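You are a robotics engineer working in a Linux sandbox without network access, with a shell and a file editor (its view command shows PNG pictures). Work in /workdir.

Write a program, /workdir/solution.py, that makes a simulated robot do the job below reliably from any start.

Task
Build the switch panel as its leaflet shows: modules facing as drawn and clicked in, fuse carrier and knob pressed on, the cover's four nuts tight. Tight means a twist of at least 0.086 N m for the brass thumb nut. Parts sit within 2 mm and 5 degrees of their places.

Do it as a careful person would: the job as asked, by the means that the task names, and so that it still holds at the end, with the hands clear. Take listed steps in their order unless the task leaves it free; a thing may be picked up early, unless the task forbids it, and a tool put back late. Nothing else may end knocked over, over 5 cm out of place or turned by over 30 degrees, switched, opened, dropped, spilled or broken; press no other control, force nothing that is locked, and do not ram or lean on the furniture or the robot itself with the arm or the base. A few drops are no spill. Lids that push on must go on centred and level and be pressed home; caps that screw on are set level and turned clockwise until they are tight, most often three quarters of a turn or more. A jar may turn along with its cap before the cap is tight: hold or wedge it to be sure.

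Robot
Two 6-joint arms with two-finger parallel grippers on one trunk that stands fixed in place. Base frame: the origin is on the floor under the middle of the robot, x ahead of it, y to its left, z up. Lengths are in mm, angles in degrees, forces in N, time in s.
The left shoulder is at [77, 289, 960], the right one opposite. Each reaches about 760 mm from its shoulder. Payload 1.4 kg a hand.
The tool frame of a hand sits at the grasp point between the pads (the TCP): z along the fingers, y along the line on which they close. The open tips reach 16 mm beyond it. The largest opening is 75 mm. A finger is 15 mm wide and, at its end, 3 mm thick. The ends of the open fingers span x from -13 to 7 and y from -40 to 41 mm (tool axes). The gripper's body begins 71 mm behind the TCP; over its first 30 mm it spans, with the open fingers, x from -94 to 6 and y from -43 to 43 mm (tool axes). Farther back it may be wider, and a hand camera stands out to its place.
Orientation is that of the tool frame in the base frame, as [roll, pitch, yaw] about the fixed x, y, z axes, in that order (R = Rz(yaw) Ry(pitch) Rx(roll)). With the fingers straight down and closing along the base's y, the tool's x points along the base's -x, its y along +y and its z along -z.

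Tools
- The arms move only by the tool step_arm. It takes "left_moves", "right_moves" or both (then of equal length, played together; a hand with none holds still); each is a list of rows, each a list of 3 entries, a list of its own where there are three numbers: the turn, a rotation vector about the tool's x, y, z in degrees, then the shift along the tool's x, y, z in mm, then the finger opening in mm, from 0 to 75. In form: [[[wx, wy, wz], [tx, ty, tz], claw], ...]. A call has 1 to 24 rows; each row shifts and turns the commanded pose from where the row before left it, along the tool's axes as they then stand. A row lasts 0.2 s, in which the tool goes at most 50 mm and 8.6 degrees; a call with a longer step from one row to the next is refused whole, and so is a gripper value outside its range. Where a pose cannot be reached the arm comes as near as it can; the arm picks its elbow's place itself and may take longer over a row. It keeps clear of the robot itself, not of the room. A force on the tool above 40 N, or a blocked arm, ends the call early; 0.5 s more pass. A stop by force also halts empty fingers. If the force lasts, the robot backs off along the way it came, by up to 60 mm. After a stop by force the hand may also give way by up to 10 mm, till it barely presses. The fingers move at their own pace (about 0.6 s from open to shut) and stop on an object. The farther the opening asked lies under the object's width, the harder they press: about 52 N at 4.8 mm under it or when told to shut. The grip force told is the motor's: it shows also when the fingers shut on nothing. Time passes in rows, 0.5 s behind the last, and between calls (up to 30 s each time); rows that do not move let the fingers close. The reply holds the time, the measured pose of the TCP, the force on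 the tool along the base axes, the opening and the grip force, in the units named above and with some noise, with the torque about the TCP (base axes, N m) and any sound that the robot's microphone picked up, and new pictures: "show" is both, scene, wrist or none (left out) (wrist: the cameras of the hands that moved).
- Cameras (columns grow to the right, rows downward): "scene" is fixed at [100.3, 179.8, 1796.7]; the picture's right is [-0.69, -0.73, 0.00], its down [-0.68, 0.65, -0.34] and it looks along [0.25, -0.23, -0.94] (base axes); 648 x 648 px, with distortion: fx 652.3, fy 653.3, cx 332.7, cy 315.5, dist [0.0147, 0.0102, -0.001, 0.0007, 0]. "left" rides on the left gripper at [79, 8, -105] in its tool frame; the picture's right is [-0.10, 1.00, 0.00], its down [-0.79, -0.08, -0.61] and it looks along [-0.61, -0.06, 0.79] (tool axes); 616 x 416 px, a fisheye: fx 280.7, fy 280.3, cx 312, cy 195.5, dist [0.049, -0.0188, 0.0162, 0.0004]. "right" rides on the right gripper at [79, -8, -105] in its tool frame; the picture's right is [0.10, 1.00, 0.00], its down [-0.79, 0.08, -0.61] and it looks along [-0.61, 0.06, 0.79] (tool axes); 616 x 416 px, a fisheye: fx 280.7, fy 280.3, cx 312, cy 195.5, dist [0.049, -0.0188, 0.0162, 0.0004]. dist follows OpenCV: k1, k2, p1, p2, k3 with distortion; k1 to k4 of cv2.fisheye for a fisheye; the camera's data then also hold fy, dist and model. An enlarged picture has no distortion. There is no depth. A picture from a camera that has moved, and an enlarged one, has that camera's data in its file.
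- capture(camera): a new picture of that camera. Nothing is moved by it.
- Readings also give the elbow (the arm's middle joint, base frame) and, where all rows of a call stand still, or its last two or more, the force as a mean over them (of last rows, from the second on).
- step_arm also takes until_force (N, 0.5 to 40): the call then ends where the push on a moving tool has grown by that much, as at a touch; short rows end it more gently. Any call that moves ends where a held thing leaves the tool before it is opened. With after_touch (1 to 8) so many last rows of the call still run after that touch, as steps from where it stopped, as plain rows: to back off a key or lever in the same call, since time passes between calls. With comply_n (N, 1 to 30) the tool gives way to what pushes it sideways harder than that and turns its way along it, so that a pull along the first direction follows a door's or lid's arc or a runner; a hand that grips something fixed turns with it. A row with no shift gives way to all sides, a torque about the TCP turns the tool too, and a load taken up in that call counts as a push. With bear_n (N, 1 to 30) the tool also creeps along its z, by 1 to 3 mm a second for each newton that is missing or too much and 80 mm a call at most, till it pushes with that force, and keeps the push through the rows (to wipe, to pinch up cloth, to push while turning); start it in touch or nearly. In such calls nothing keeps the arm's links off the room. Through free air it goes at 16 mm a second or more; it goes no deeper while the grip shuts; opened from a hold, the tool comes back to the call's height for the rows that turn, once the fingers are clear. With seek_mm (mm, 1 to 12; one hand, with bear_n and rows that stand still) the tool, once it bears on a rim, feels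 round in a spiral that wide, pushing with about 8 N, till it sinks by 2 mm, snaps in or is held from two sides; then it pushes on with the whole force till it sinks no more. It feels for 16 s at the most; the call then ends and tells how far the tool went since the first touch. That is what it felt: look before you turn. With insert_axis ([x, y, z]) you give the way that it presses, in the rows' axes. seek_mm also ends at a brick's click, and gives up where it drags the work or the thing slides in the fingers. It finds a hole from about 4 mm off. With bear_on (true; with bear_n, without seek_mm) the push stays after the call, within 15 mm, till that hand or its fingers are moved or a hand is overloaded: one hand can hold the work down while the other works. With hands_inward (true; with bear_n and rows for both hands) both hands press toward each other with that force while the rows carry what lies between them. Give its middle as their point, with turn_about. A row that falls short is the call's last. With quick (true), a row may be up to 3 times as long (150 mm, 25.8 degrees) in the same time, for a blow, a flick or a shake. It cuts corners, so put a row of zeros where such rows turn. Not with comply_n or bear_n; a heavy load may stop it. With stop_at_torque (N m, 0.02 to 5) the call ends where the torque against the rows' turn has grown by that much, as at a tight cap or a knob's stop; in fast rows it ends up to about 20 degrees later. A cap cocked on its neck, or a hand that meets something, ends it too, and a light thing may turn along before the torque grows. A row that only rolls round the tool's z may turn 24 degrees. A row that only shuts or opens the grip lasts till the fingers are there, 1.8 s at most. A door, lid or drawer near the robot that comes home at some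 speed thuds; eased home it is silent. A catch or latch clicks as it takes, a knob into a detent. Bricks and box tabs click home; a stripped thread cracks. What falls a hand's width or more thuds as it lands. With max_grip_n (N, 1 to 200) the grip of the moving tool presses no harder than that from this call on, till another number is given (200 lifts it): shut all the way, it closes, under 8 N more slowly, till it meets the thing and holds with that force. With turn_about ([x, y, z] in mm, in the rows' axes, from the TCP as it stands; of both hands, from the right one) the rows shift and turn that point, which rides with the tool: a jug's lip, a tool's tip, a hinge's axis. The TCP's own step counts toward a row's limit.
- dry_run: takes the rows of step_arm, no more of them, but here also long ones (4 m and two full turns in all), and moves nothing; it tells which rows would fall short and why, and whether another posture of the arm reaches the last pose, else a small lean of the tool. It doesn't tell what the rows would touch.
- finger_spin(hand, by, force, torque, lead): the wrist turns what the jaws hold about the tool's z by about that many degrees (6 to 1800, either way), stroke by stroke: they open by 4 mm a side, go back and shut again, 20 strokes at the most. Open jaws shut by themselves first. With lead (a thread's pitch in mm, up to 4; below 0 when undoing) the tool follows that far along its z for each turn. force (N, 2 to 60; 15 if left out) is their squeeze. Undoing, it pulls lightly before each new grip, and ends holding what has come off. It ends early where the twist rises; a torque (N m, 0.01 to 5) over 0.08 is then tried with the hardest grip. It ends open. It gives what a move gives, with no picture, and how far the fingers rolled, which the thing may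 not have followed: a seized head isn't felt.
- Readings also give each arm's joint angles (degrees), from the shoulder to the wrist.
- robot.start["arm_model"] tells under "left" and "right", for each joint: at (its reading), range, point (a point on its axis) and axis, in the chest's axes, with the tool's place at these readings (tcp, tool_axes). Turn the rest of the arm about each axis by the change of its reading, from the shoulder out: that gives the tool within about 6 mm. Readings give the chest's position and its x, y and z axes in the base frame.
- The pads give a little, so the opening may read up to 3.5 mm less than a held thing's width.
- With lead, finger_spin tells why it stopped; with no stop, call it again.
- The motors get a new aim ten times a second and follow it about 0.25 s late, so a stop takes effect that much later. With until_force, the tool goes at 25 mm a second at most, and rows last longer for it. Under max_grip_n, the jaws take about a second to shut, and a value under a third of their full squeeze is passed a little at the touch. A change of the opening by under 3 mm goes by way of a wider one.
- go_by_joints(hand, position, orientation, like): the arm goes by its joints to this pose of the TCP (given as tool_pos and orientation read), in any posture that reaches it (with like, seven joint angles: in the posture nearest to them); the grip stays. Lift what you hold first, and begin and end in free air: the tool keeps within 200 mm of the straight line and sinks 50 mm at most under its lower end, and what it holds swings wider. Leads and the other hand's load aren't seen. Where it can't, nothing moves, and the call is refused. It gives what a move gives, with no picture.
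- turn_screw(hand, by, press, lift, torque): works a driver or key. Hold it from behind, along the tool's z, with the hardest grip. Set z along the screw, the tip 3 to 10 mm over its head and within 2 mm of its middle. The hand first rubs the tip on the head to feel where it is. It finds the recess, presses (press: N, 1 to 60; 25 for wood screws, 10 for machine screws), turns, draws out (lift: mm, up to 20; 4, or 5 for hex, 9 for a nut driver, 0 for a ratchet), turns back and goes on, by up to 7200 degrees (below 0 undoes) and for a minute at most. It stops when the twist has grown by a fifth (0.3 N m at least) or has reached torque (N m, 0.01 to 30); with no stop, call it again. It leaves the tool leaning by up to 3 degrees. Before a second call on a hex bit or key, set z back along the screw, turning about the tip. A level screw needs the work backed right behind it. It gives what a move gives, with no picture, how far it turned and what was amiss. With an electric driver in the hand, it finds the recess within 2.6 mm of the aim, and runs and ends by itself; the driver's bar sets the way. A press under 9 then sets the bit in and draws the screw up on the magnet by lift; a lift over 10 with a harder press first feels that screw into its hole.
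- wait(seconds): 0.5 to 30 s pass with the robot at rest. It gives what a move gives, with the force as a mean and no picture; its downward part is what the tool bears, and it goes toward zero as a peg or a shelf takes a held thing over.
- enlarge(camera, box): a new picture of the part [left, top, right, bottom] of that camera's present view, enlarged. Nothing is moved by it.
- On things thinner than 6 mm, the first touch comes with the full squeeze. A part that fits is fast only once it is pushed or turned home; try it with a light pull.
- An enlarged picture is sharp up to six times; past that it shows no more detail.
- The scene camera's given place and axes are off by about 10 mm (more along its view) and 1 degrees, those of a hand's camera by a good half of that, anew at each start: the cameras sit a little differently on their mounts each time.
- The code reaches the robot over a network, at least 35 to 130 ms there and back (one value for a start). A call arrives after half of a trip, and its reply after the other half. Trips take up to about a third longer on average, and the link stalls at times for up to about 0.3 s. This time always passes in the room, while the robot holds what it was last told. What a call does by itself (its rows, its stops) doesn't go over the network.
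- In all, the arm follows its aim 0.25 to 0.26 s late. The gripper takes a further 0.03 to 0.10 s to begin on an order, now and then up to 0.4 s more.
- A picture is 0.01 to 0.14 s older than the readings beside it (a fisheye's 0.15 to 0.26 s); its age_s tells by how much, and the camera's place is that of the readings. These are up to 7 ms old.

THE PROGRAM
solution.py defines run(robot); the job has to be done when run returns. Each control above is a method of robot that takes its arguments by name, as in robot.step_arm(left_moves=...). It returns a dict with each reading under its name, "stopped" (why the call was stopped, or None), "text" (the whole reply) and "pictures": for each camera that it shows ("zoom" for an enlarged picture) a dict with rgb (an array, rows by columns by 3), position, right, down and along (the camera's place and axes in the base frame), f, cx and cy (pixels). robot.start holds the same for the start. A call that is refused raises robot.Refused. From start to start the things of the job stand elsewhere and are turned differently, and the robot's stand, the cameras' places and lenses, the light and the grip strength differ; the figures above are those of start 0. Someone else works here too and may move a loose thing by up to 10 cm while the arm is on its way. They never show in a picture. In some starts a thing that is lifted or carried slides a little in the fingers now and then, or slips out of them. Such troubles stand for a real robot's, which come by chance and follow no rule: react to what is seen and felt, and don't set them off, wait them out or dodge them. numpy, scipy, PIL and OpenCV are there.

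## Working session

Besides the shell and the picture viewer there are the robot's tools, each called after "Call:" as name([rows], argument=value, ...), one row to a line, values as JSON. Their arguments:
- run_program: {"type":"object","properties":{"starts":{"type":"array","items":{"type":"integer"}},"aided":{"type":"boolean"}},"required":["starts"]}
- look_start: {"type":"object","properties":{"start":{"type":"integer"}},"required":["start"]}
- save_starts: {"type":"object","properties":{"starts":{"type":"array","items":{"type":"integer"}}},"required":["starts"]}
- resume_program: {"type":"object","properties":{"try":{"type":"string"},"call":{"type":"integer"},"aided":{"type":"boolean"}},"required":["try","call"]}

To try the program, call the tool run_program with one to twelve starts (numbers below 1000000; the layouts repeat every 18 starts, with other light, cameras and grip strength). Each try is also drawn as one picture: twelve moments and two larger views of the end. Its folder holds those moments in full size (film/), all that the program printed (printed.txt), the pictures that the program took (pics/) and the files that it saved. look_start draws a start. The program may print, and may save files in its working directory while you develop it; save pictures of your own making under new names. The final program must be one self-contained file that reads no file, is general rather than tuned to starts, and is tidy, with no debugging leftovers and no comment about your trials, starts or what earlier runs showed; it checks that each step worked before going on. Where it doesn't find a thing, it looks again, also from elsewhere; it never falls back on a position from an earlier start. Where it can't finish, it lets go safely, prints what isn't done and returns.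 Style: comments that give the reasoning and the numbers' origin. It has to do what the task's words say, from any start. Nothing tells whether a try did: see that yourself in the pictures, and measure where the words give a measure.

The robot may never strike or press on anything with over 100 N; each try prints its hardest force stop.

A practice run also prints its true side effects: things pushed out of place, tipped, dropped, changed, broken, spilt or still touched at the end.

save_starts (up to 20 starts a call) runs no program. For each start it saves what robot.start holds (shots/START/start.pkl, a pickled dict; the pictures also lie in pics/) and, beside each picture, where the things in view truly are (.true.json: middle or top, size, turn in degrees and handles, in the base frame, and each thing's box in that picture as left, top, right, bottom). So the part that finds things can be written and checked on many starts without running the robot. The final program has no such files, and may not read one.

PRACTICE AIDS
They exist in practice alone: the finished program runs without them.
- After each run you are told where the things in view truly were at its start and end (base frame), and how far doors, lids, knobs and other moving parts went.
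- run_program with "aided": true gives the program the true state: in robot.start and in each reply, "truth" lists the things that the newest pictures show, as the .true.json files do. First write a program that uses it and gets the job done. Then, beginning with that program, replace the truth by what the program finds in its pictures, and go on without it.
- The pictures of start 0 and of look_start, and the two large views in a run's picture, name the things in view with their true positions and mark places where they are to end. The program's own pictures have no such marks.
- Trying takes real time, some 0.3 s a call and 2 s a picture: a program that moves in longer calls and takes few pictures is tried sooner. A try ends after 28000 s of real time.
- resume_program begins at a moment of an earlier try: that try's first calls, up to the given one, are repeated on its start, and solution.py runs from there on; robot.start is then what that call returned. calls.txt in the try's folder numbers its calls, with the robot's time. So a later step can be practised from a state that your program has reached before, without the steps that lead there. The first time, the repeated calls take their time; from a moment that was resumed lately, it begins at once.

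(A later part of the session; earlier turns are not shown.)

```bash
cd /workdir/dev; cat src/h_look.py src/i_handle.py
```

```text
# ----------------------------------------------------------------------------------------------
# Moving about and looking
# ----------------------------------------------------------------------------------------------

CARRYING = 0.5  # loads go at this share of full speed: about 100 mm a second


class Lookout:
    """Moves the hands through free air and keeps the scene up to date from their pictures."""

    def __init__(self, robot):
        self.robot, self.scene, self.room = robot, Scene(robot), Room()
        self.planner = Mover(self.scene, self.room)
        self.base, self.cover = self.scene.base, self.scene.cover
        self.right, self.left = self.scene.hands
        self.parked, self.busy = set(), None  # hands that are out of the way; the thing that is worked on

    def travel(self, hand, T):
        """Bring a hand to pose T; the other one makes room."""
        for other in self.scene.hands:
            if other is not hand:
                self.park(other)
        self.go(hand, hand.reading(T))

    def go(self, hand, q):
        self.parked.discard(hand)
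        if not hand.in_step:
            hand.fall_in_step()
        hand.follow(self.planner.route(hand, q, hand.claw), CARRYING if self.scene.held(hand) else 1.0)
        hand.fall_in_step()

    def park(self, hand):
        if hand not in self.parked:
            self.go(hand, backward(hand.sign, parking(hand)))
            self.parked.add(hand)

    def look(self, hand, points=None, margin=15.0):
        """A picture at rest: the whole view, or an enlarged one of these points and a margin (mm)."""
        hand.note(self.robot.wait(seconds=0.5))
        if points is None:
            return View(self.scene, hand, self.robot.capture(camera=hand.side)["pictures"][hand.side])
        X = apply(inv(hand.T @ hand.eye), np.reshape(points, (-1, 3)))
        uv, size = hand.lens.project(X), np.array(hand.lens.rgb.shape[1::-1])
        # Beyond six times, enlarging brings out nothing more.
        side = np.clip(np.ptp(uv, axis=0).max() + 2 * margin * hand.lens.f[0] / np.linalg.norm(X, axis=1).min(), size[0] / 6, 400)
        corner = np.clip((uv.min(0) + uv.max(0) - side) / 2, 0, size - side)
        reply = self.robot.enlarge(camera=hand.side, box=np.r_[corner, corner + side].round().astype(int).tolist())
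        return View(self.scene, hand, reply["pictures"]["zoom"])

    def look_at(self, hand, point, **how):
        """A whole view with the point in it, or None if the hand has no such view."""
        T = self.planner.viewpoint(hand, np.r_[point[:2], TABLE + 20], **how)
        if T is None:
            return None
        self.travel(hand, T)
        return self.look(hand)

    def nearer(self, point):
        """The hands, the one whose shoulder is nearer to the point first."""
        return sorted(self.scene.hands, key=lambda hand: hand.sign * point[1])

    def check_fingers(self, hand):
        """See where the fingers lie in the picture: that tells how the camera sits on the hand."""
        tips = [(x, y * (hand.width / 2 + 10), z) for x, z in ((5, FINGER_TIP), (-30, -12), (5, -20)) for y in (-1, 1)]
        return self.look(hand, apply(hand.T, tips), 12).track(None, 0.7)

    def bearings(self, view):
        """Put the arm's model right from all that shows in a whole view; notes which parts are gone."""
        if self.base.known and view.shows(self.base) > 0.25 and not view.track(self.base, 0.6):
            self.scene.loosen(self.base, (20, 0, 0, 5))  # it stands loose on the table
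            if not view.track(self.base, 0.7):
                doubt = self.scene.P.copy()
                self.scene.loosen(self.base, (50, 0, 0, 15))
                if not find_large(view, self.base):
                    self.scene.P = doubt
        table = colours(view.picture.smooth, view.hand.grey)["table"]
        things = [thing for thing in self.scene.known if thing is not self.base and thing.parent is None]
        for thing in sorted(things, key=lambda thing: np.linalg.norm((thing.T - view.camera)[:3, 3]))[:7]:
            if view.shows(thing) > 0.7 and not view.track(thing, 0.7):
                mask = silhouette(view, [(thing.model.corners, thing.T)])
                if (table * mask).sum() > 0.7 * mask.sum():
                    log("gone", thing.kind, thing.T[:2, 3])  #DEV
                    self.scene.lose(thing)
        self.room.learn(view)

    def calibrate(self):
        """Find the base, and learn each arm's errors by looking at it from several sides."""
        for hand in (self.left, self.right):
            self.park(hand)
            hand.set_claw(75)
        for hand in self.scene.hands:
            if not any(self.check_fingers(hand) for _ in range(2)):
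                log("fingers not found")  #DEV
        for hand in self.scene.hands:
            seen, guess = 0, np.array([400.0, 30.0])  # the base stands between the arms
            for turned in (0, 70, -40, 30, 0, -70):
                view = self.look_at(hand, self.base.T[:2, 3] if self.base.known else guess, turned=turned * hand.sign)
                if view is not None:
                    seen += find_large(view, self.base)
                    self.room.learn(view)
                    guess = self.room.corner + [165, -450]  # in front of the leaflet
                    log("calib", hand.side, turned, seen, self.room.corner, twist(self.base.T))  #DEV
                if seen == 3:
                    break
        if not self.base.known:
            raise Trouble("the base was not found")

    def missing_parts(self):
        return [thing for thing in self.scene.things if not thing.known and thing.kind not in DRAWINGS]

    def examine(self, hand, point, earlier=()):
        """Take a close look at a point for a missing part. Gives the inspections so far if that stays in doubt."""
        on_table = point[2] == TABLE + 15
        kinds = dict.fromkeys(thing.kind for thing in self.missing_parts() if on_table or thing.lost)
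        looks = [*earlier, Inspection(self.look(hand, point, 55), point, kinds)]
        eye = looks[-1].camera[:3, 3]

        def fitted(guess):
            top = UP * part_model(guess.kind).height
            tops = [apply(self.base.T @ seat, top) for kind, seat in self.scene.fixed if kind == guess.kind]
            return not guess.fallen and any(np.linalg.norm(np.cross(one - eye, unit(apply(guess.T, top) - eye))) < 8 for one in tops)

        guesses = [guess for guess in (agreed(looks) if earlier else looks[0].guesses) if not fitted(guess)]
        log("ident", len(looks), point, [(g.kind, round(float(g.score), 2), round(tilt_of(g.T))) for g in guesses[:1] + [g for g in guesses if guesses[0].rivals(g)][:1]])  #DEV
        if not guesses or guesses[0].score < (0.27 if on_table else 0.33):
            return []
        best = guesses[0]
        lead = best.score - max([0] + [other.score for other in guesses if best.rivals(other)])
        if earlier:
            sure = best.score > (0.36 if on_table else 0.45) and lead > 0.12 - 0.03 * len(looks)
        else:  # one picture does for a part that plainly stands on the table
            sure = on_table and not best.fallen and best.score > 0.5 and lead > 0.1
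        return [] if sure and self.adopt(hand, best, bool(earlier)) else looks

    def adopt(self, hand, guess, height_known):
        """Take a guess for one of the missing parts; tells whether the latest picture bears that out."""
        thing = max((thing for thing in self.missing_parts() if thing.kind == guess.kind), key=lambda thing: thing.lost)
        thing.fallen, thing.model, last = guess.fallen, part_model(guess.kind, guess.fallen), thing.local
        over = corners_of(thing, guess.T)[:, 2].min() - TABLE
        if height_known and over > 7:
            self.scene.put(thing, guess.T, None, (4, 3, 5, 6))
        elif guess.fallen:
            self.scene.put(thing, shift(z=-over) @ guess.T, None, (6, 1.5, 5, 6))
        else:
            self.scene.put(thing, flat(*guess.T[:2, 3], TABLE, yaw_of(guess.T)), None, (12, 0.1, 0.1, 10))
        if not self.scene.absorb(hand, thing, guess.fit):
            thing.known, thing.local = False, last
        return thing.known

    def unexplained(self, point):
        return any(self.missing_parts()) and all(np.linalg.norm((thing.T[:3, 3] - point)[:2]) > 22
                                                 for thing in self.scene.known if thing.kind not in DRAWINGS)

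    def take_stock(self, view, near, tops):
        """Identify what a whole view shows clearly near a place, and at the points in tops; gives the other patches."""
        def distance(point):
            return np.linalg.norm(point[:2] - near[:2])

        patches, doubts = sorted(blobs(view, self.room), key=distance), []
        for point in patches + tops:
            if self.unexplained(point) and distance(point) < 190 and view.clear_at(point):
                doubts += [self.examine(view.hand, point)]
        for looks in sorted(filter(None, doubts), key=lambda looks: -looks[0].guesses[0].score):
            point = np.r_[apply(looks[0].guesses[0].T, UP * 12)[:2], looks[0].point[2]]
            while 0 < len(looks) < 3 and self.unexplained(point):
                other = self.look_at(view.hand, point, unlike=[look.camera for look in looks])
                if other is None:
                    break
                self.bearings(other)
                looks = self.examine(view.hand, point, looks)
        return [point for point in patches if self.unexplained(point)]

    def search(self, wanted):
        """Look where the wanted things were last and then all over the table, till they are known."""
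        def distance(place):
            return min((np.linalg.norm(place[:2] - other) for other in last), default=np.inf)

        last = [thing.T[:2, 3] for thing in wanted if thing.lost]
        sweep = [(self.room.corner + offset, []) for offset in
                 ((200, -130), (170, -290), (60, -470), (110, -650), (110, -830), (320, -830), (320, -700), (330, -130))]
        # A part that has fallen on the base or the cover makes no patch; it is sought there point by point.
        for thing, height in ((self.base, DECK + 5), (self.cover, COVER_THICKNESS)):
            if thing in self.scene.known and any(one.lost and one is not self.cover for one in wanted):
                sweep += [(apply(thing.T, (x, 0, 0))[:2], [apply(thing.T, (x + dx, y, height + 15)) for dx in (-22, 22) for y in (-62, -21, 21, 62)])
                          for x in (-88, 0, 88)]
        sweep.sort(key=lambda entry: distance(entry[0]) + 100 * bool(entry[1]))
        for turned, self.room.right_end in ((0, -530), (50, -600), (-50, -650)):
            places, visited = [(place, side, []) for side in (turned, turned - 50) for place in last], []
            places += [(place, turned, tops) for place, tops in sweep]
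            while places and not all(thing.known for thing in wanted):
                place, side, tops = places.pop(0)
                view = self.look_at(self.nearer(place)[0], place, turned=side)
                if view is None:
                    continue
                visited.append(place)
                self.bearings(view)
                if not self.cover.known:
                    find_large(view, self.cover)
                for point in self.take_stock(view, place, tops):
                    # What lies near the place where a thing was lost is looked at first.
                    first = distance(point) < 200
                    planned = visited + [entry[0] for entry in places if not first]
                    if self.room.holds(point, 15) and all(np.linalg.norm(point[:2] - other) > 45 for other in planned):
                        places.insert(0 if first else len(places), (point[:2], turned, []))
                        visited.append(point[:2])
        missing = [thing.kind for thing in wanted if not thing.known]
        if missing:
            raise NotFound("not found: " + ", ".join(missing))
# ----------------------------------------------------------------------------------------------
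# Picking things up, setting them down, and fitting them
# ----------------------------------------------------------------------------------------------

@dataclasses.dataclass
class Fitting:
    """How a kind of thing goes into its seat. Heights are those of its foot over the seat."""
    hover: float  # it is aimed from here, clear of all that stands round the seat
    depth: float  # the hand is sent down to here
    entered: float  # below this it is in
    within: float  # how near the aim has to be: about half of what the lead-in forgives
    release: float = 0.0  # it may be let go this high
    rim: float = 0.0  # where a small part comes to stand if it misses
    force: float = 0.0  # a part that is a tight fit is pushed in with this
    top: float = FLANGE  # the height (over its foot) of the face that is pressed
    spread: tuple = (4, 4)  # the fingers' opening for that, along and across it, to spare marks and holes


MODULE = Fitting(37, 8, BODY - 3.5, 0.9, 13.5)
FITTINGS = {"fuse base": dataclasses.replace(MODULE, spread=(34, 12)),
            "lamp": dataclasses.replace(MODULE, top=33),
            "rocker": dataclasses.replace(MODULE, top=33.2),
            "dimmer": dataclasses.replace(MODULE, spread=(24, 24)),
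            "usb": dataclasses.replace(MODULE, spread=(24, 24)),
            "socket": dataclasses.replace(MODULE, spread=(30, 30)),
            # The fingertips come to rest on the modules, with the studs 2.5 mm into the cover's holes.
            "cover": Fitting(17, 6, 10.4, 1.0, 16, top=COVER_THICKNESS),
            "nut": Fitting(11, 2, 8, 0.6, rim=STUD_HEIGHT - COVER_THICKNESS),
            "knob": Fitting(13.5, 0, 6, 0.7, rim=10, force=8, top=15.2),
            "carrier": Fitting(13, 0, 5.5, 0.7, rim=9.5, force=12, top=22)}
# Where else to aim (mm ahead and aside) if a part does not go in; its lead-in forgives about 1.4 mm.
TRIES = [(0, 0), (1.5, 0), (-1.5, 0), (0, 1.5), (0, -1.5), (2.5, 1), (-2.5, -1), (2.5, -1), (-2.5, 1)]


class Handler(Lookout):
    def sight(self, hand, things, points, margin=20.0):
        """Put these things right from one close picture of the points."""
        if self.base in things and things[-1].kind == "nut":
            margin = 45  # at the cover's corners it takes the nearest modules to tell where the base is
        view = self.look(hand, None if np.ptp(points, axis=0).max() > 200 else points, margin)
        for thing in things:
            if thing.parent is None and thing is not self.base and view.screened(thing):  # then its neighbours guide the hand
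                if sum(view.track(other, 0.65) for other in self.scene.known if other is not thing and view.shows(other) > 0.3):
                    continue
            if not view.track(thing):
                self.scene.loosen(thing, (4, 4, 6, 6) if thing.parent or thing.fallen else (4, 0, 0, 3))
                if not view.track(thing, 0.65):
                    raise Trouble(f"the {thing.kind} is not where it should be")

    def align(self, hand, goal, things, points, within, lever=0.0):
        """Lower the tool to the pose goal() till a picture shows that it stands there.

        Gives how much higher it stands than it should.
        """
        for attempt in range(6):
            hand.lower(goal(), within, lever)
            self.sight(hand, things, points())
            miss, swing = hand.T[:3, 3] - goal()[:3, 3], np.radians(yaw_of(hand.T @ inv(goal())))
            log("align", miss, rotvec(hand.T[:3, :3] @ goal()[:3, :3].T), "short", hand.short)  #DEV
            if np.linalg.norm([*miss[:2], lever * swing]) < within * (1 + attempt / 4) and abs(miss[2]) < 3:
                return miss[2] - hand.short[2]
        raise Trouble(f"the {hand.side} hand does not come to rest where it should")

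    def reach(self, hand, things, tool, opening):
        """Bring the open fingers round the last of the things; tool is their pose in its axes."""
        thing = things[-1]
        tips = apply(thing.T @ tool, [(x, y * opening / 2, FINGER_TIP) for x in (FINGER_SLICES[0][1], FINGER_FRONT) for y in (-1, 1)])
        closing = (thing.T @ tool)[:3, 1]
        # They wait just above the thing, and then come down square to the line along which they close.
        rise = unit(UP - closing * closing[2]) * (corners_of(thing)[:, 2].max() + 4 - tips[:, 2].min())
        hand.set_claw(opening)
        self.travel(hand, standoff(thing.T @ tool))
        self.scene.loosen(things[0], (1.5, 0, 0, 1.5))
        self.sight(hand, things, corners_of(thing), 35)
        high = self.align(hand, lambda: shift(*rise) @ thing.T @ tool, things, lambda: corners_of(thing), 2.5)
        hand.slide(-rise - high * UP)

    def shut(self, hand, thing, width, grip=FULL_GRIP):
        hand.set_claw(0, grip)
        if abs(hand.width + 1 - width) > 3:  # the pads give by about a millimetre
            raise Trouble(f"the fingers did not close on the {thing.kind}")

    def pick(self, move):
        hand, thing = move.hand, move.thing
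        self.reach(hand, [thing], move.reach, move.opening)
        if not np.allclose(move.reach, move.grasp):  # a quick grip can flick a thing that stands askew away
            hand.set_claw(0, 7)
            hand.play([hand.aim] * 6)
            log("gentle", hand.width, hand.squeeze)  #DEV
        self.shut(hand, thing, move.width)
        log("shut", hand.width, hand.squeeze, hand.short)  #DEV
        thing.origin = thing.T if thing.parent is None else thing.origin
        self.scene.put(thing, thing.T @ move.reach @ inv(move.grasp), hand, (1.5, 1, 2, 3))
        hand.slide((0, 0, 30))
        self.sight(hand, [thing], corners_of(thing))
        log("held", twist(move.grasp @ thing.local))  #DEV

    def let_go(self, hand, parent, spread):
        thing = self.scene.held(hand)
        hand.set_claw(hand.width + 1 + (LOOSE / 2 if thing is self.cover else LOOSE))  # the rockers' keys are near
        self.scene.put(thing, thing.T, parent, spread)
        hand.slide((0, 0, 38 if thing.fallen else 24))

    def set_down(self, hand, T):
        """Put the held thing on the table at the pose T."""
        thing = self.scene.held(hand)
        self.travel(hand, standoff(T @ inv(thing.local)))
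        self.scene.loosen(thing, (0.3, 0.3, 0.5, 0.5))
        self.bearings(self.look(hand))
        if T is not thing.origin and self.room.bare_round(T[:3, 3]) < 18:
            raise Trouble(f"the place for the {thing.kind} is not free")
        self.sight(hand, [thing], corners_of(thing))
        thing.moves += 1
        hand.lower(shift(z=12) @ T @ inv(thing.local), 3)
        hand.slide((0, 0, -15))  # the arm is so soft that 3 mm too far make only 2 N
        self.let_go(hand, None, (0, 0, 0, 0))
        if thing.fallen:  # its marks have not been seen yet, and it may have rocked or rolled on
            self.scene.lose(thing)
        else:
            self.scene.put(thing, flat(*T[:3, 3], yaw_of(T)), None, (4, 0.1, 0.1, 4))
            self.sight(hand, [thing], corners_of(thing))

    def bring(self, hand, seat, fitting):
        """Hold a thing over its seat on the base; gives its height over the seat."""
        thing = self.scene.held(hand)

        def goal():
            return shift(z=fitting.hover) @ self.base.T @ seat @ inv(thing.local)

        def points():
            self.scene.loosen(thing, (0.2, 0.2, 0.3, 0.3))
            return np.r_[corners_of(thing), corners_of(thing, self.base.T @ seat)]

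        lever = 0.8 * thing.model.radius if SYMMETRY[thing.kind] else 0
        return fitting.hover + self.align(hand, goal, [self.base, thing], points, fitting.within, lever)

    def offset(self, hand, thing, seat):
        """Where a picture shows a thing to be, in the axes of its seat."""
        self.scene.loosen(thing, (0.4, 1, 1, 1))
        self.scene.loosen(self.base, (0.5, 0, 0, 0.2))
        self.sight(hand, [self.base, thing], corners_of(thing), 25)
        log("offset", twist(inv(self.base.T @ seat) @ thing.T), "short", hand.short, hand.force, *truth_off(self, thing, seat))  #DEV
        return inv(self.base.T @ seat) @ thing.T

    def set_in(self, hand, seat):
        """Lower the held thing into its seat and let it go there."""
        thing = self.scene.held(hand)
        fitting, aim = FITTINGS[thing.kind], seat
        self.travel(hand, shift(z=fitting.hover + 20) @ self.base.T @ seat @ inv(thing.local))
        self.scene.loosen(thing, (0.5, 0.5, 1, 1))
        view = self.look(hand)
        self.bearings(view)
        view.track(thing)
        # A picture tells a small part's distance only to a few millimetres. Once the part stands on
        # the rim its height is known, and that settles it. A nut sinks so little that only the joints
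        # can tell, and only by comparison, so it is first stood on its stud's top on purpose.
        nut, highest = thing.kind == "nut", -np.inf
        for ahead, aside in [(0, 4.5)] * nut + [(0, 0)] + TRIES[:9 if nut else 4]:
            axes = unit((inv(self.base.T @ aim) @ hand.T)[:2, :2].T)
            hand.slide((0, 0, fitting.depth - self.bring(hand, aim @ shift(*[ahead, aside] @ axes), fitting)))
            if fitting.force:
                hand.push(-fitting.force * UP)
                hand.push(0 * UP)
            place, height = self.offset(hand, thing, aim)[:3, 3], (forward(hand.sign, hand.q) @ [0, 0, 10, 1])[2]
            highest = max(highest, height)
            log("  sunk", round(highest - height, 1))  #DEV
            if place[2] < fitting.entered and (not nut or height < highest - 1.6):
                thing.seat = seat
                return
            if fitting.rim:
                ray = place - apply(inv(self.base.T @ aim), (hand.T @ hand.eye)[:3, 3])
                aim = aim @ shift(*ray / ray[2] * np.clip(place[2] - fitting.rim, -3, 3))
            hand.slide((0, 0, fitting.hover - fitting.depth))
        raise Trouble(f"the {thing.kind} does not go in")

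    def seated(self, hand, thing):
        """Where a thing that is in its seat stands. The seat holds it sideways, so only its height is sought."""
        self.scene.put(thing, self.base.T @ thing.seat, self.base, (0.3, 4, 1.5, 1))
        return self.offset(hand, thing, thing.seat)

    def press(self, hand, thing):
        """Press a thing home with the fingertips; the cover needs that only if it hangs."""
        fitting, R = FITTINGS[thing.kind], hand.T[:3, :3]
        across = abs((R.T @ thing.T[:3, 0])[1]) > 0.7
        off = self.seated(hand, thing) if thing is self.cover else self.offset(hand, thing, thing.seat)
        # A catch takes at about 15 N, and the last millimetre is too little to be seen for certain.
        # So a thing counts as home only after a press that found it nearly there.
        firm = thing is self.cover
        for attempt, force in enumerate((18, 18, 20, 24, 24, 0)):
            tops = corners_of(thing, off)[:, 2] - corners_of(thing, np.eye(4))[:, 2]
            if firm and off[2, 3] < 1.5 and tops.max() < 2.5:
                return
            if not force:
                break
            firm = firm or off[2, 3] < 4.5
            # A thing that stands cocked is pressed on its high side.
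            cocked = attempt > 0 and np.ptp(tops) > 2
            spot = corners_of(thing, np.eye(4))[tops.argmax(), :2] * [0.3, 0.65] * cocked
            if thing is self.cover:
                spot = np.sign(off[2, :2] + 1e-9) * [118, 40]
            hand.set_claw(4 if cocked else fitting.spread[int(across)])
            high = self.align(hand, lambda: tip_pose(R, *apply(thing.T, (*spot, fitting.top + 7))), [self.base, thing], lambda: corners_of(thing), 2.5)
            hand.slide((0, 0, -7 - high - (inv(self.base.T @ thing.seat) @ thing.T)[2, 3]))
            hand.push(-force * UP)
            hand.push(0 * UP)
            hand.slide((0, 0, 22))
            off = self.seated(hand, thing)
        raise Trouble(f"the {thing.kind} does not go home")
```

```bash
cd /workdir/dev; cat src/j_job.py; cat hooks.py tests/common.py tests/full.py
```

```text
# ----------------------------------------------------------------------------------------------
# The job
# ----------------------------------------------------------------------------------------------

# A nut that is set on its stud stands 5 mm over the cover, and comes down 0.8 mm with each turn (M5).
THREAD, LEAD = 5.0, 0.8
# Under this grip a nut follows the fingers while it runs free, and slips at about 0.2 N m.
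SPIN_GRIP = 30
# The task asks for 0.086 N m. The joints' friction shows in the reading with up to 0.1 N m.
TIGHT = 0.3

STEPS = ([(kind, shift(x, y, DECK - BODY)) for kind, x, y in LEAFLET] + [("cover", shift(z=DECK))]
         + [("nut", shift(x, y, DECK + COVER_THICKNESS)) for x, y in STUDS]
         + [("knob", shift(3 * PITCH, ROW, DECK + 10)), ("carrier", shift(-3.5 * PITCH, ROW, DECK + 0.5))])


class Job(Handler):
    def survey(self):
        if not self.base.known:
            self.calibrate()
        with contextlib.suppress(Trouble):  # what is still missing is looked for again when its turn comes
            self.search(self.scene.things)

    def at_hand(self, kind):
        """The things of this kind to choose from; one that has gone astray is found and dealt with first."""
        things = [thing for thing in self.scene.things if thing.kind == kind]
        lost = [thing for thing in things if thing.lost and not thing.known]
        if lost or not any(thing.known for thing in things):
            self.search(lost or things[:1])
        known = [thing for thing in things if thing.known]
        return [thing for thing in known if thing.fallen or thing.T[2, 3] > TABLE + 5][:1] or known

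    def fetch(self, kind, seat):
        """Get a thing of this kind into a hand that can bring it to the seat; gives hand and seat."""
        for _ in range(8):
            things = self.at_hand(kind)
            if things[0].fallen:
                move, direct = self.planner.plan_righting(things[0]), False
            else:
                move, direct = self.planner.plan(things, self.base.T @ seat, FITTINGS[kind].release)
            log("PLAN", kind, move.hand.side, round(move.cost, 1), "lean", round(tilt_of(move.thing.T @ move.reach @ pose(DOWN))), round(tilt_of(move.target @ move.grasp @ pose(DOWN))), "odd" + str(twist(move.reach @ inv(move.grasp))[3:].round()) if not np.allclose(move.reach, move.grasp) else "", f"tilt {tilt_of(move.thing.T):.0f}>{tilt_of(move.target):.0f}" * int(move.thing.fallen), move.thing.T[:2, 3].round(), "" if direct else move.target[:2, 3].round())  #DEV
            seat_turned, self.busy = inv(self.base.T) @ move.target, move.thing
            self.pick(move)
            if direct:
                return move.hand, seat_turned
            self.set_down(move.hand, move.target)
        raise Trouble(f"no hand can bring the {kind} to its place")

    def fit(self, kind, seat):
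        """Put a thing of this kind in its seat and make it fast there; goes on from an earlier attempt."""
        thing = next((thing for thing in self.scene.known if thing.kind == kind and thing.parent is self.base), None)
        if thing is None:
            hand, seat = self.fetch(kind, seat)
            thing = self.scene.held(hand)
            self.set_in(hand, seat)
            if kind == "nut":  # a first turn lets the thread take, so that the nut stays when it is let go
                self.stroke(hand, self.base.T @ seat @ shift(z=THREAD - 1), inv(self.base.T @ seat @ shift(z=THREAD)) @ hand.T, 0, 30)
            self.let_go(hand, self.base, (0.5, 5, 2, 1))
        elif kind != "nut":
            hand, grasp, _ = self.planner.at_seat(thing)
            self.travel(hand, standoff(self.base.T @ thing.seat @ grasp))
            self.bearings(self.look(hand))
        if kind == "nut":
            self.screw_down(thing)
        else:
            self.press(hand, thing)
        if thing is self.cover:  # it has a millimetre of play on the studs
            thing.seat = flat(*thing.local[:2, 3], DECK, yaw_of(thing.local))
            thing.model.edges["rim_step"][:] = ANY  # its edges now show against all sorts of things
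        self.scene.fix(thing, thing.seat)
        self.base.looks = "filled base" if self.cover in self.scene.things else "panel"

    def stroke(self, hand, T, grasp, start, end, pace=1.0, **options):
        """Turn the tool clockwise about a nut at pose T, from one angle to another."""
        angles = np.linspace(start, end, 2 + int(abs(end - start) / (7.5 * pace)))
        hand.follow([hand.reading(T @ flat(0, 0, 0, -angle) @ grasp) for angle in angles], pace, **options)

    def screw_down(self, nut):
        """Turn a nut stroke by stroke till it is down and tight, with a look before each new grip."""
        def place():
            return self.base.T @ nut.seat @ shift(z=max(0.0, THREAD - LEAD * nut.turned / 360))

        def angle_now():
            return stroke / 2 - wrap(yaw_of(inv(place()) @ hand.T @ inv(grasp)) + stroke / 2)

        hand, grasp, stroke = self.planner.at_seat(nut)
        log("SCREW", hand.side, "lean", round(tilt_of(grasp @ pose(DOWN))), stroke)  #DEV
        width = GRIPS["nut"][1]
        self.scene.put(nut, place(), self.base, (0.15, 0.7, 0.1, 0.1))
        self.reach(hand, [self.base, nut], grasp, opening_for(width))
        while nut.turned < 1.6 * 360 * THREAD / LEAD:
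            hand.follow([hand.reading(place() @ grasp)])
            self.shut(hand, nut, width, SPIN_GRIP)
            first, tight = angle_now(), False
            if nut.turned + stroke < 0.85 * 360 * THREAD / LEAD:
                self.stroke(hand, place(), grasp, 0, stroke)
            else:
                tight = self.tighten(hand, place(), grasp, stroke)
            last, moment = angle_now(), hand.moment
            nut.turned += last - first
            hand.set_claw(opening_for(width))
            if tight:
                return hand.slide((0, 0, 24))
            self.stroke(hand, place(), grasp, last, 0, 2.0)
            hand.fall_in_step()
            self.scene.put(nut, place(), self.base, (0.15, 0.7, 0.1, 0.1))
            self.scene.loosen(self.base, (0.5, 0, 0, 0.2))
            self.sight(hand, [self.base, nut], corners_of(nut))
            log("stroke", round(nut.turned), round(last - first), "m", moment, "h", (inv(nut.seat) @ nut.local)[:3, 3], "miss", apply(inv(place() @ grasp), hand.T[:3, 3]), *truth_off(self, nut, nut.seat))  #DEV
        raise Trouble("the nut does not get tight")

    def tighten(self, hand, T, grasp, stroke):
        """A stroke in short steps, feeling the twist after each; tells whether the nut got tight."""
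        angle, step, grip = 0, 12, SPIN_GRIP
        while angle < stroke:
            self.stroke(hand, T, grasp, angle, min(stroke, angle + step), max_grip_n=grip)
            angle += step
            log("  twist", angle, hand.moment, hand.width)  #DEV
            if hand.moment[2] > TIGHT and grip == FULL_GRIP:
                return True
            if hand.moment[2] > TIGHT / 2.3:
                step, grip = 3, FULL_GRIP
        return False

    def put_back(self, hand):
        """Stand the held thing where it came from, or at the free spot that suits the grasp best."""
        thing = self.scene.held(hand)
        spots = [] if thing is self.cover else self.planner.free_spots(thing)
        places = [thing.origin] + [flat(*spot, yaw) for spot in spots for yaw in range(0, 360, 30)]
        tools = np.array(places) @ inv(thing.local)
        cost = self.planner.costs(hand, [tools, standoff(tools)], hand.width + LOOSE, self.planner.obstacles(hand))
        self.set_down(hand, places[cost.argmin()])

    def recover(self):
        """After some trouble: hands free and clear, and a fresh look at the thing in question."""
        for hand in self.scene.hands:
            if hand in self.parked:
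                continue
            self.planner.mishaps.append(hand.T)
            hand.forget_lag()
            thing = self.scene.held(hand)
            if thing is not None and hand.width < 0.6 * min(size for size in GRIPS[thing.kind][1:] if size):
                self.scene.lose(thing)
            elif thing is not None and thing.kind == "nut" and thing.seat is not None:
                self.scene.put(thing, thing.T, self.base, (0.5, 2, 1, 1))
            if not hand.in_step:
                hand.fall_in_step()
            if self.scene.held(hand) is None and hand.claw == 0:
                hand.set_claw(hand.width + 1 + LOOSE)
            with contextlib.suppress(Trouble):
                hand.slide((0, 0, 35))
            if self.scene.held(hand) is not None:
                self.put_back(hand)
        if self.busy is not None and self.busy.known:
            self.check_on(self.busy)

    def check_on(self, thing):
        """Look at a thing from above; it has to be sought anew if it is not where it was, or not in its seat."""
        hand = self.nearer(thing.T[:3, 3])[0]
        hand.set_claw(75)
        view = self.look_at(hand, thing.T[:3, 3])
        if view is not None:
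            self.bearings(view)
        if thing.parent is None:
            there = view is not None and thing.known and not thing.fallen and view.track(thing, 0.7)
            there = there and (thing is self.cover or self.look(hand, corners_of(thing)).track(thing, 0.7))
        else:
            there = view is None or thing.turned > 360  # the thread holds a nut that is a turn down
            with contextlib.suppress(Trouble):
                off = np.eye(4) if there else self.seated(hand, thing)
                there = np.linalg.norm(apply(off, UP * 10)[:2]) < 4 and tilt_of(off) < 20
        if not there:
            self.scene.lose(thing)

    def attempt(self, step, *arguments):
        """Do a step, putting things right and trying again if it goes wrong; tells whether it is done."""
        self.planner.mishaps, self.busy = [], None
        for attempt in range(8):
            try:
                if attempt:
                    self.recover()
                step(*arguments)
                return True
            except (Trouble, self.robot.Refused) as trouble:
                print(f"Trouble: {trouble}")
                log("TROUBLE", trouble, [frame.name for frame in traceback.extract_tb(trouble.__traceback__)][1:])  #DEV
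                checkpoint(self)  #DEV
                if isinstance(trouble, NotFound):
                    break
        return False

    def finish(self):
        """Put down what is held and take the hands away."""
        for _ in range(3):
            with contextlib.suppress(Trouble, self.robot.Refused):
                if any(self.scene.held(hand) for hand in self.scene.hands):
                    self.recover()
                for hand in self.scene.hands:
                    self.park(hand)
                return


def run(robot):
    job, left = Job(robot), list(STEPS)
    if job.attempt(job.survey):
        while left and job.attempt(job.fit, *left[0]):
            left.pop(0)
    job.finish()
    print("Not fitted: " + ", ".join(kind for kind, _ in left) if left else "The panel is built.")
import pickle,time as _time,os,traceback
np.set_printoptions(precision=2,suppress=True,linewidth=170)
_T0=_time.time();_print=print
def print(*a,**k):
    if 'file' in k or not os.path.isdir('views'): _print(*a,**k)
class Guard(Exception): pass
class Wrap:
    limit=6600;calls=0;pics=0;sim=0;spent={}
    def __init__(s,robot): s.r=robot;s.start=robot.start;s.Refused=robot.Refused
    def __getattr__(s,name):
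        def f(**k):
            t=_time.time()
            if t-_T0>Wrap.limit: log('TIME GUARD');raise Guard()
            try: out=getattr(s.r,name)(**k)
            except s.Refused as e: Wrap.calls+=1;log('REFUSED',name,e);raise
            e=Wrap.spent.setdefault(name,[0,0]);e[0]+=1;e[1]=round(e[1]+_time.time()-t,1)
            if e[0]==1 and name in('capture','enlarge'): log(name,list(out))
            Wrap.calls+=1;Wrap.sim=out.get('time',Wrap.sim);Wrap.pics+=len(out.get('pictures') or {})
            if out.get('pictures'): Wrap.truth=out.get('truth')
            if out.get('stopped'): log('STOPPED',name,out['stopped'])
            if 'short' in out['text'] or 'reach' in out['text']: log('TEXT',out['text'][:260].replace('\n',' | '))
            for w in ('click','thud','crack','sound'):
                if w in out['text'].lower(): log('HEARD',[l for l in out['text'].split('\n') if w in l.lower()][0][:200]);break
            return out
        return f
def log(*a):
    with open('log.txt','a') as f: print(f'[{_time.time()-_T0:4.0f} c{Wrap.calls} p{Wrap.pics}]',*a,file=f)
def track_log(view,thing,fit,before,found):
    with open('track.txt','a') as f: print(f'p{Wrap.pics}',view.hand.side,'wide' if view.picture.dist is not None else 'zoom',thing.kind if thing else 'fingers',int(found),round(fit.share,2),fit.count,'chi',round(getattr(fit,'chi',-1),1),twist(inv(before)@fit.T),file=f)
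class _P(pickle.Pickler):
    def persistent_id(s,o):
        if isinstance(o,Wrap): return 'robot'
        if isinstance(o,type) and globals().get(o.__name__) is o: return 'class:'+o.__name__
def dump(obj,name):
    with open(name,'wb') as f: _P(f).dump(obj)
def undump(name,robot=None):
    class U(pickle.Unpickler):
        def persistent_load(s,i): return robot if i=='robot' else globals()[i[6:]]
    return U(open(name,'rb')).load()
def merged(k):
    if k!='cover': return part_model(k)
    m=cover_model();m.edges['rim_step'][:]=0;return m
def checkpoint(job):
    if os.path.isdir('views'): dump(job,f'job_{Wrap.calls}.pkl')
_init=View.__init__
def _view_init(s,scene,hand,data):
    _init(s,scene,hand,data)
    if os.path.isdir('views'):
        keep=[(h.lens,h.reply) for h in scene.hands]
        for h in scene.hands: h.lens=h.reply=None
        models=[t.model for t in scene.things]
        for t in scene.things: t.model=None
        dump((scene,hand,{k:v for k,v in data.items() if k!='rgb'},[t.kind for t in scene.things]),f'views/{Wrap.pics}.pkl')
        cv2.imwrite(f'views/{Wrap.pics}.jpg',np.asarray(data['rgb'])[...,2::-1],[1,97])
        for h,(a,b) in zip(scene.hands,keep): h.lens,h.reply=a,b
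        for t,m in zip(scene.things,models): t.model=m
View.__init__=_view_init
import subprocess,re
NAMES={'panelba':'base','coverpl':'cover','fuseba':'fuse base','lampmo':'lamp','rockesw':'rocker','dimmemo':'dimmer','usbmo':'usb','sockemo':'socket','fuseca':'carrier','dimmekn':'knob','thumbnu':'nut'}
def start_no(): return int(re.search(r'start(\d+)',os.getcwd()).group(1))
def preload(job):
    line=subprocess.run(['python3','dev/tab.py'],cwd='/workdir',capture_output=True,text=True).stdout.strip().split('\n')[start_no()%18]
    sc=job.scene;off=0
    for item in line.split(' ',1)[1].split('; '):
        name,v=item.split();x,y,yaw=map(float,v.split(','))
        if name=='panelba': off=(sc.base.T@shift(-7))[:2,3]-[x,y];log('gauge',off);continue
        t=next(t for t in sc.things if t.kind==NAMES[name] and not t.known)
        sc.put(t,flat(x+off[0],y+off[1],TABLE+(12 if t.kind=='cover' else 0),yaw),None,(4,.1,.1,2))
def truth_rel(job,word,near):
    """true pose of the named thing relative to the true base, and the base"""
    tr=Wrap.truth or [];tr=tr['things'] if isinstance(tr,dict) else tr
    b=[t for t in tr if 'panel base' in t['name']];c=[t for t in tr if word in t['name'] and not (word=='dimmer' and 'knob' in t['name'])]
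    if not b or not c: return 'no truth',[t['name'] for t in tr]
    B=flat(*b[0]['centre'][:2],740,b[0]['yaw'])@shift(7)
    t=min(c,key=lambda t:np.linalg.norm(np.array(t['centre'])-near))
    return apply(inv(B),t['centre']),'yaw',wrap(t['yaw']-b[0]['yaw']),'tilt',t['tilt'],'foot',t['foot_top_z'][0]-740,'base',b[0]['centre'][:2],b[0]['yaw']
def resume(robot,name):
    os.mkdir('views');job=undump(name,Wrap(robot));job.planner.mishaps=[];job.room.right_end=-530;job.busy=getattr(job,'busy',None)
    for t in job.scene.things:
        for k,v in dict(origin=None,seat=None,turned=0.,looks=t.kind,lost=False,fallen=False,moves=0).items(): setattr(t,k,getattr(t,k,v))
    for h in job.scene.hands: h.practised,h.tries,h.lag=h.q,0,{1: FRICTION.copy(), -1: -FRICTION}
    job.base.model=base_model();job.cover.model=cover_model()
    job.scene.upset=getattr(job.scene,'upset',set());job.scene.fixed=getattr(job.scene,'fixed',[])
    for t in job.scene.things:
        if t.kind not in DRAWINGS: t.model=part_model(t.kind,t.fallen)
    for k,seat in job.scene.fixed: job.base.model.add(merged(k),seat)
    return job
def say(r):
    log('SAY',' | '.join(l for l in r['text'].split('\n') if not re.match(r'(left|right)_(ori|elbow|joint|tool)|chest|time',l))[-600:])
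def truth_off(job,thing,seat):
    t=truth_rel(job,{'fuse base':'fuse base','carrier':'carrier'}.get(thing.kind,thing.kind),thing.T[:3,3])
    if len(t)<5: return ()
    return 'T',(t[0]-seat[:3,3])[:2].round(1),'yaw',round(wrap(t[2]-yaw_of(seat))),'tilt',t[4],'foot',t[6]
def go_on(job,count=99):
    for _ in range(count):
        if not job.left_steps: break
        step=job.left_steps[0];ok=job.attempt(job.fit,*step);log('STEP',step[0],ok,round(Wrap.sim))
        if not ok: break
        job.left_steps.pop(0);checkpoint(job)
    job.finish();log('END',len(job.left_steps),'left',round(Wrap.sim))
def true_things():
    tr=Wrap.truth or [];return tr['things'] if isinstance(tr,dict) else tr
def brief(t): return f"{t['name'][:14]} {np.round(t['centre'])} tilt {t.get('tilt')} yaw {t.get('yaw')} foot {t['foot_top_z'][0]-740:.0f}"
_adopt=Lookout.adopt
def adopt(self,hand,guess,hk):
    ok=_adopt(self,hand,guess,hk)
    c=[t for t in true_things() if 'centre' in t and 'panel' not in t['name'] and 'cover' not in t['name'] and np.linalg.norm(np.array(t['centre'][:2])-guess.T[:2,3])<45]
    if self.scene.upset: log('  ADOPT',ok,guess.kind,guess.T[:3,3].round(),round(tilt_of(guess.T)),[brief(t) for t in c][:2])
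    return ok
Lookout.adopt=adopt
def run(robot):
    os.mkdir('views');job=Job(Wrap(robot));job.left_steps=list(STEPS)
    try:
        ok=job.attempt(job.survey);log('SURVEY',ok,round(Wrap.sim),'missing',[t.kind for t in job.scene.things if not t.known],job.room.corner);checkpoint(job)
        if ok: go_on(job)
    except Exception: log('CRASH',traceback.format_exc()[-900:]);checkpoint(job)
```

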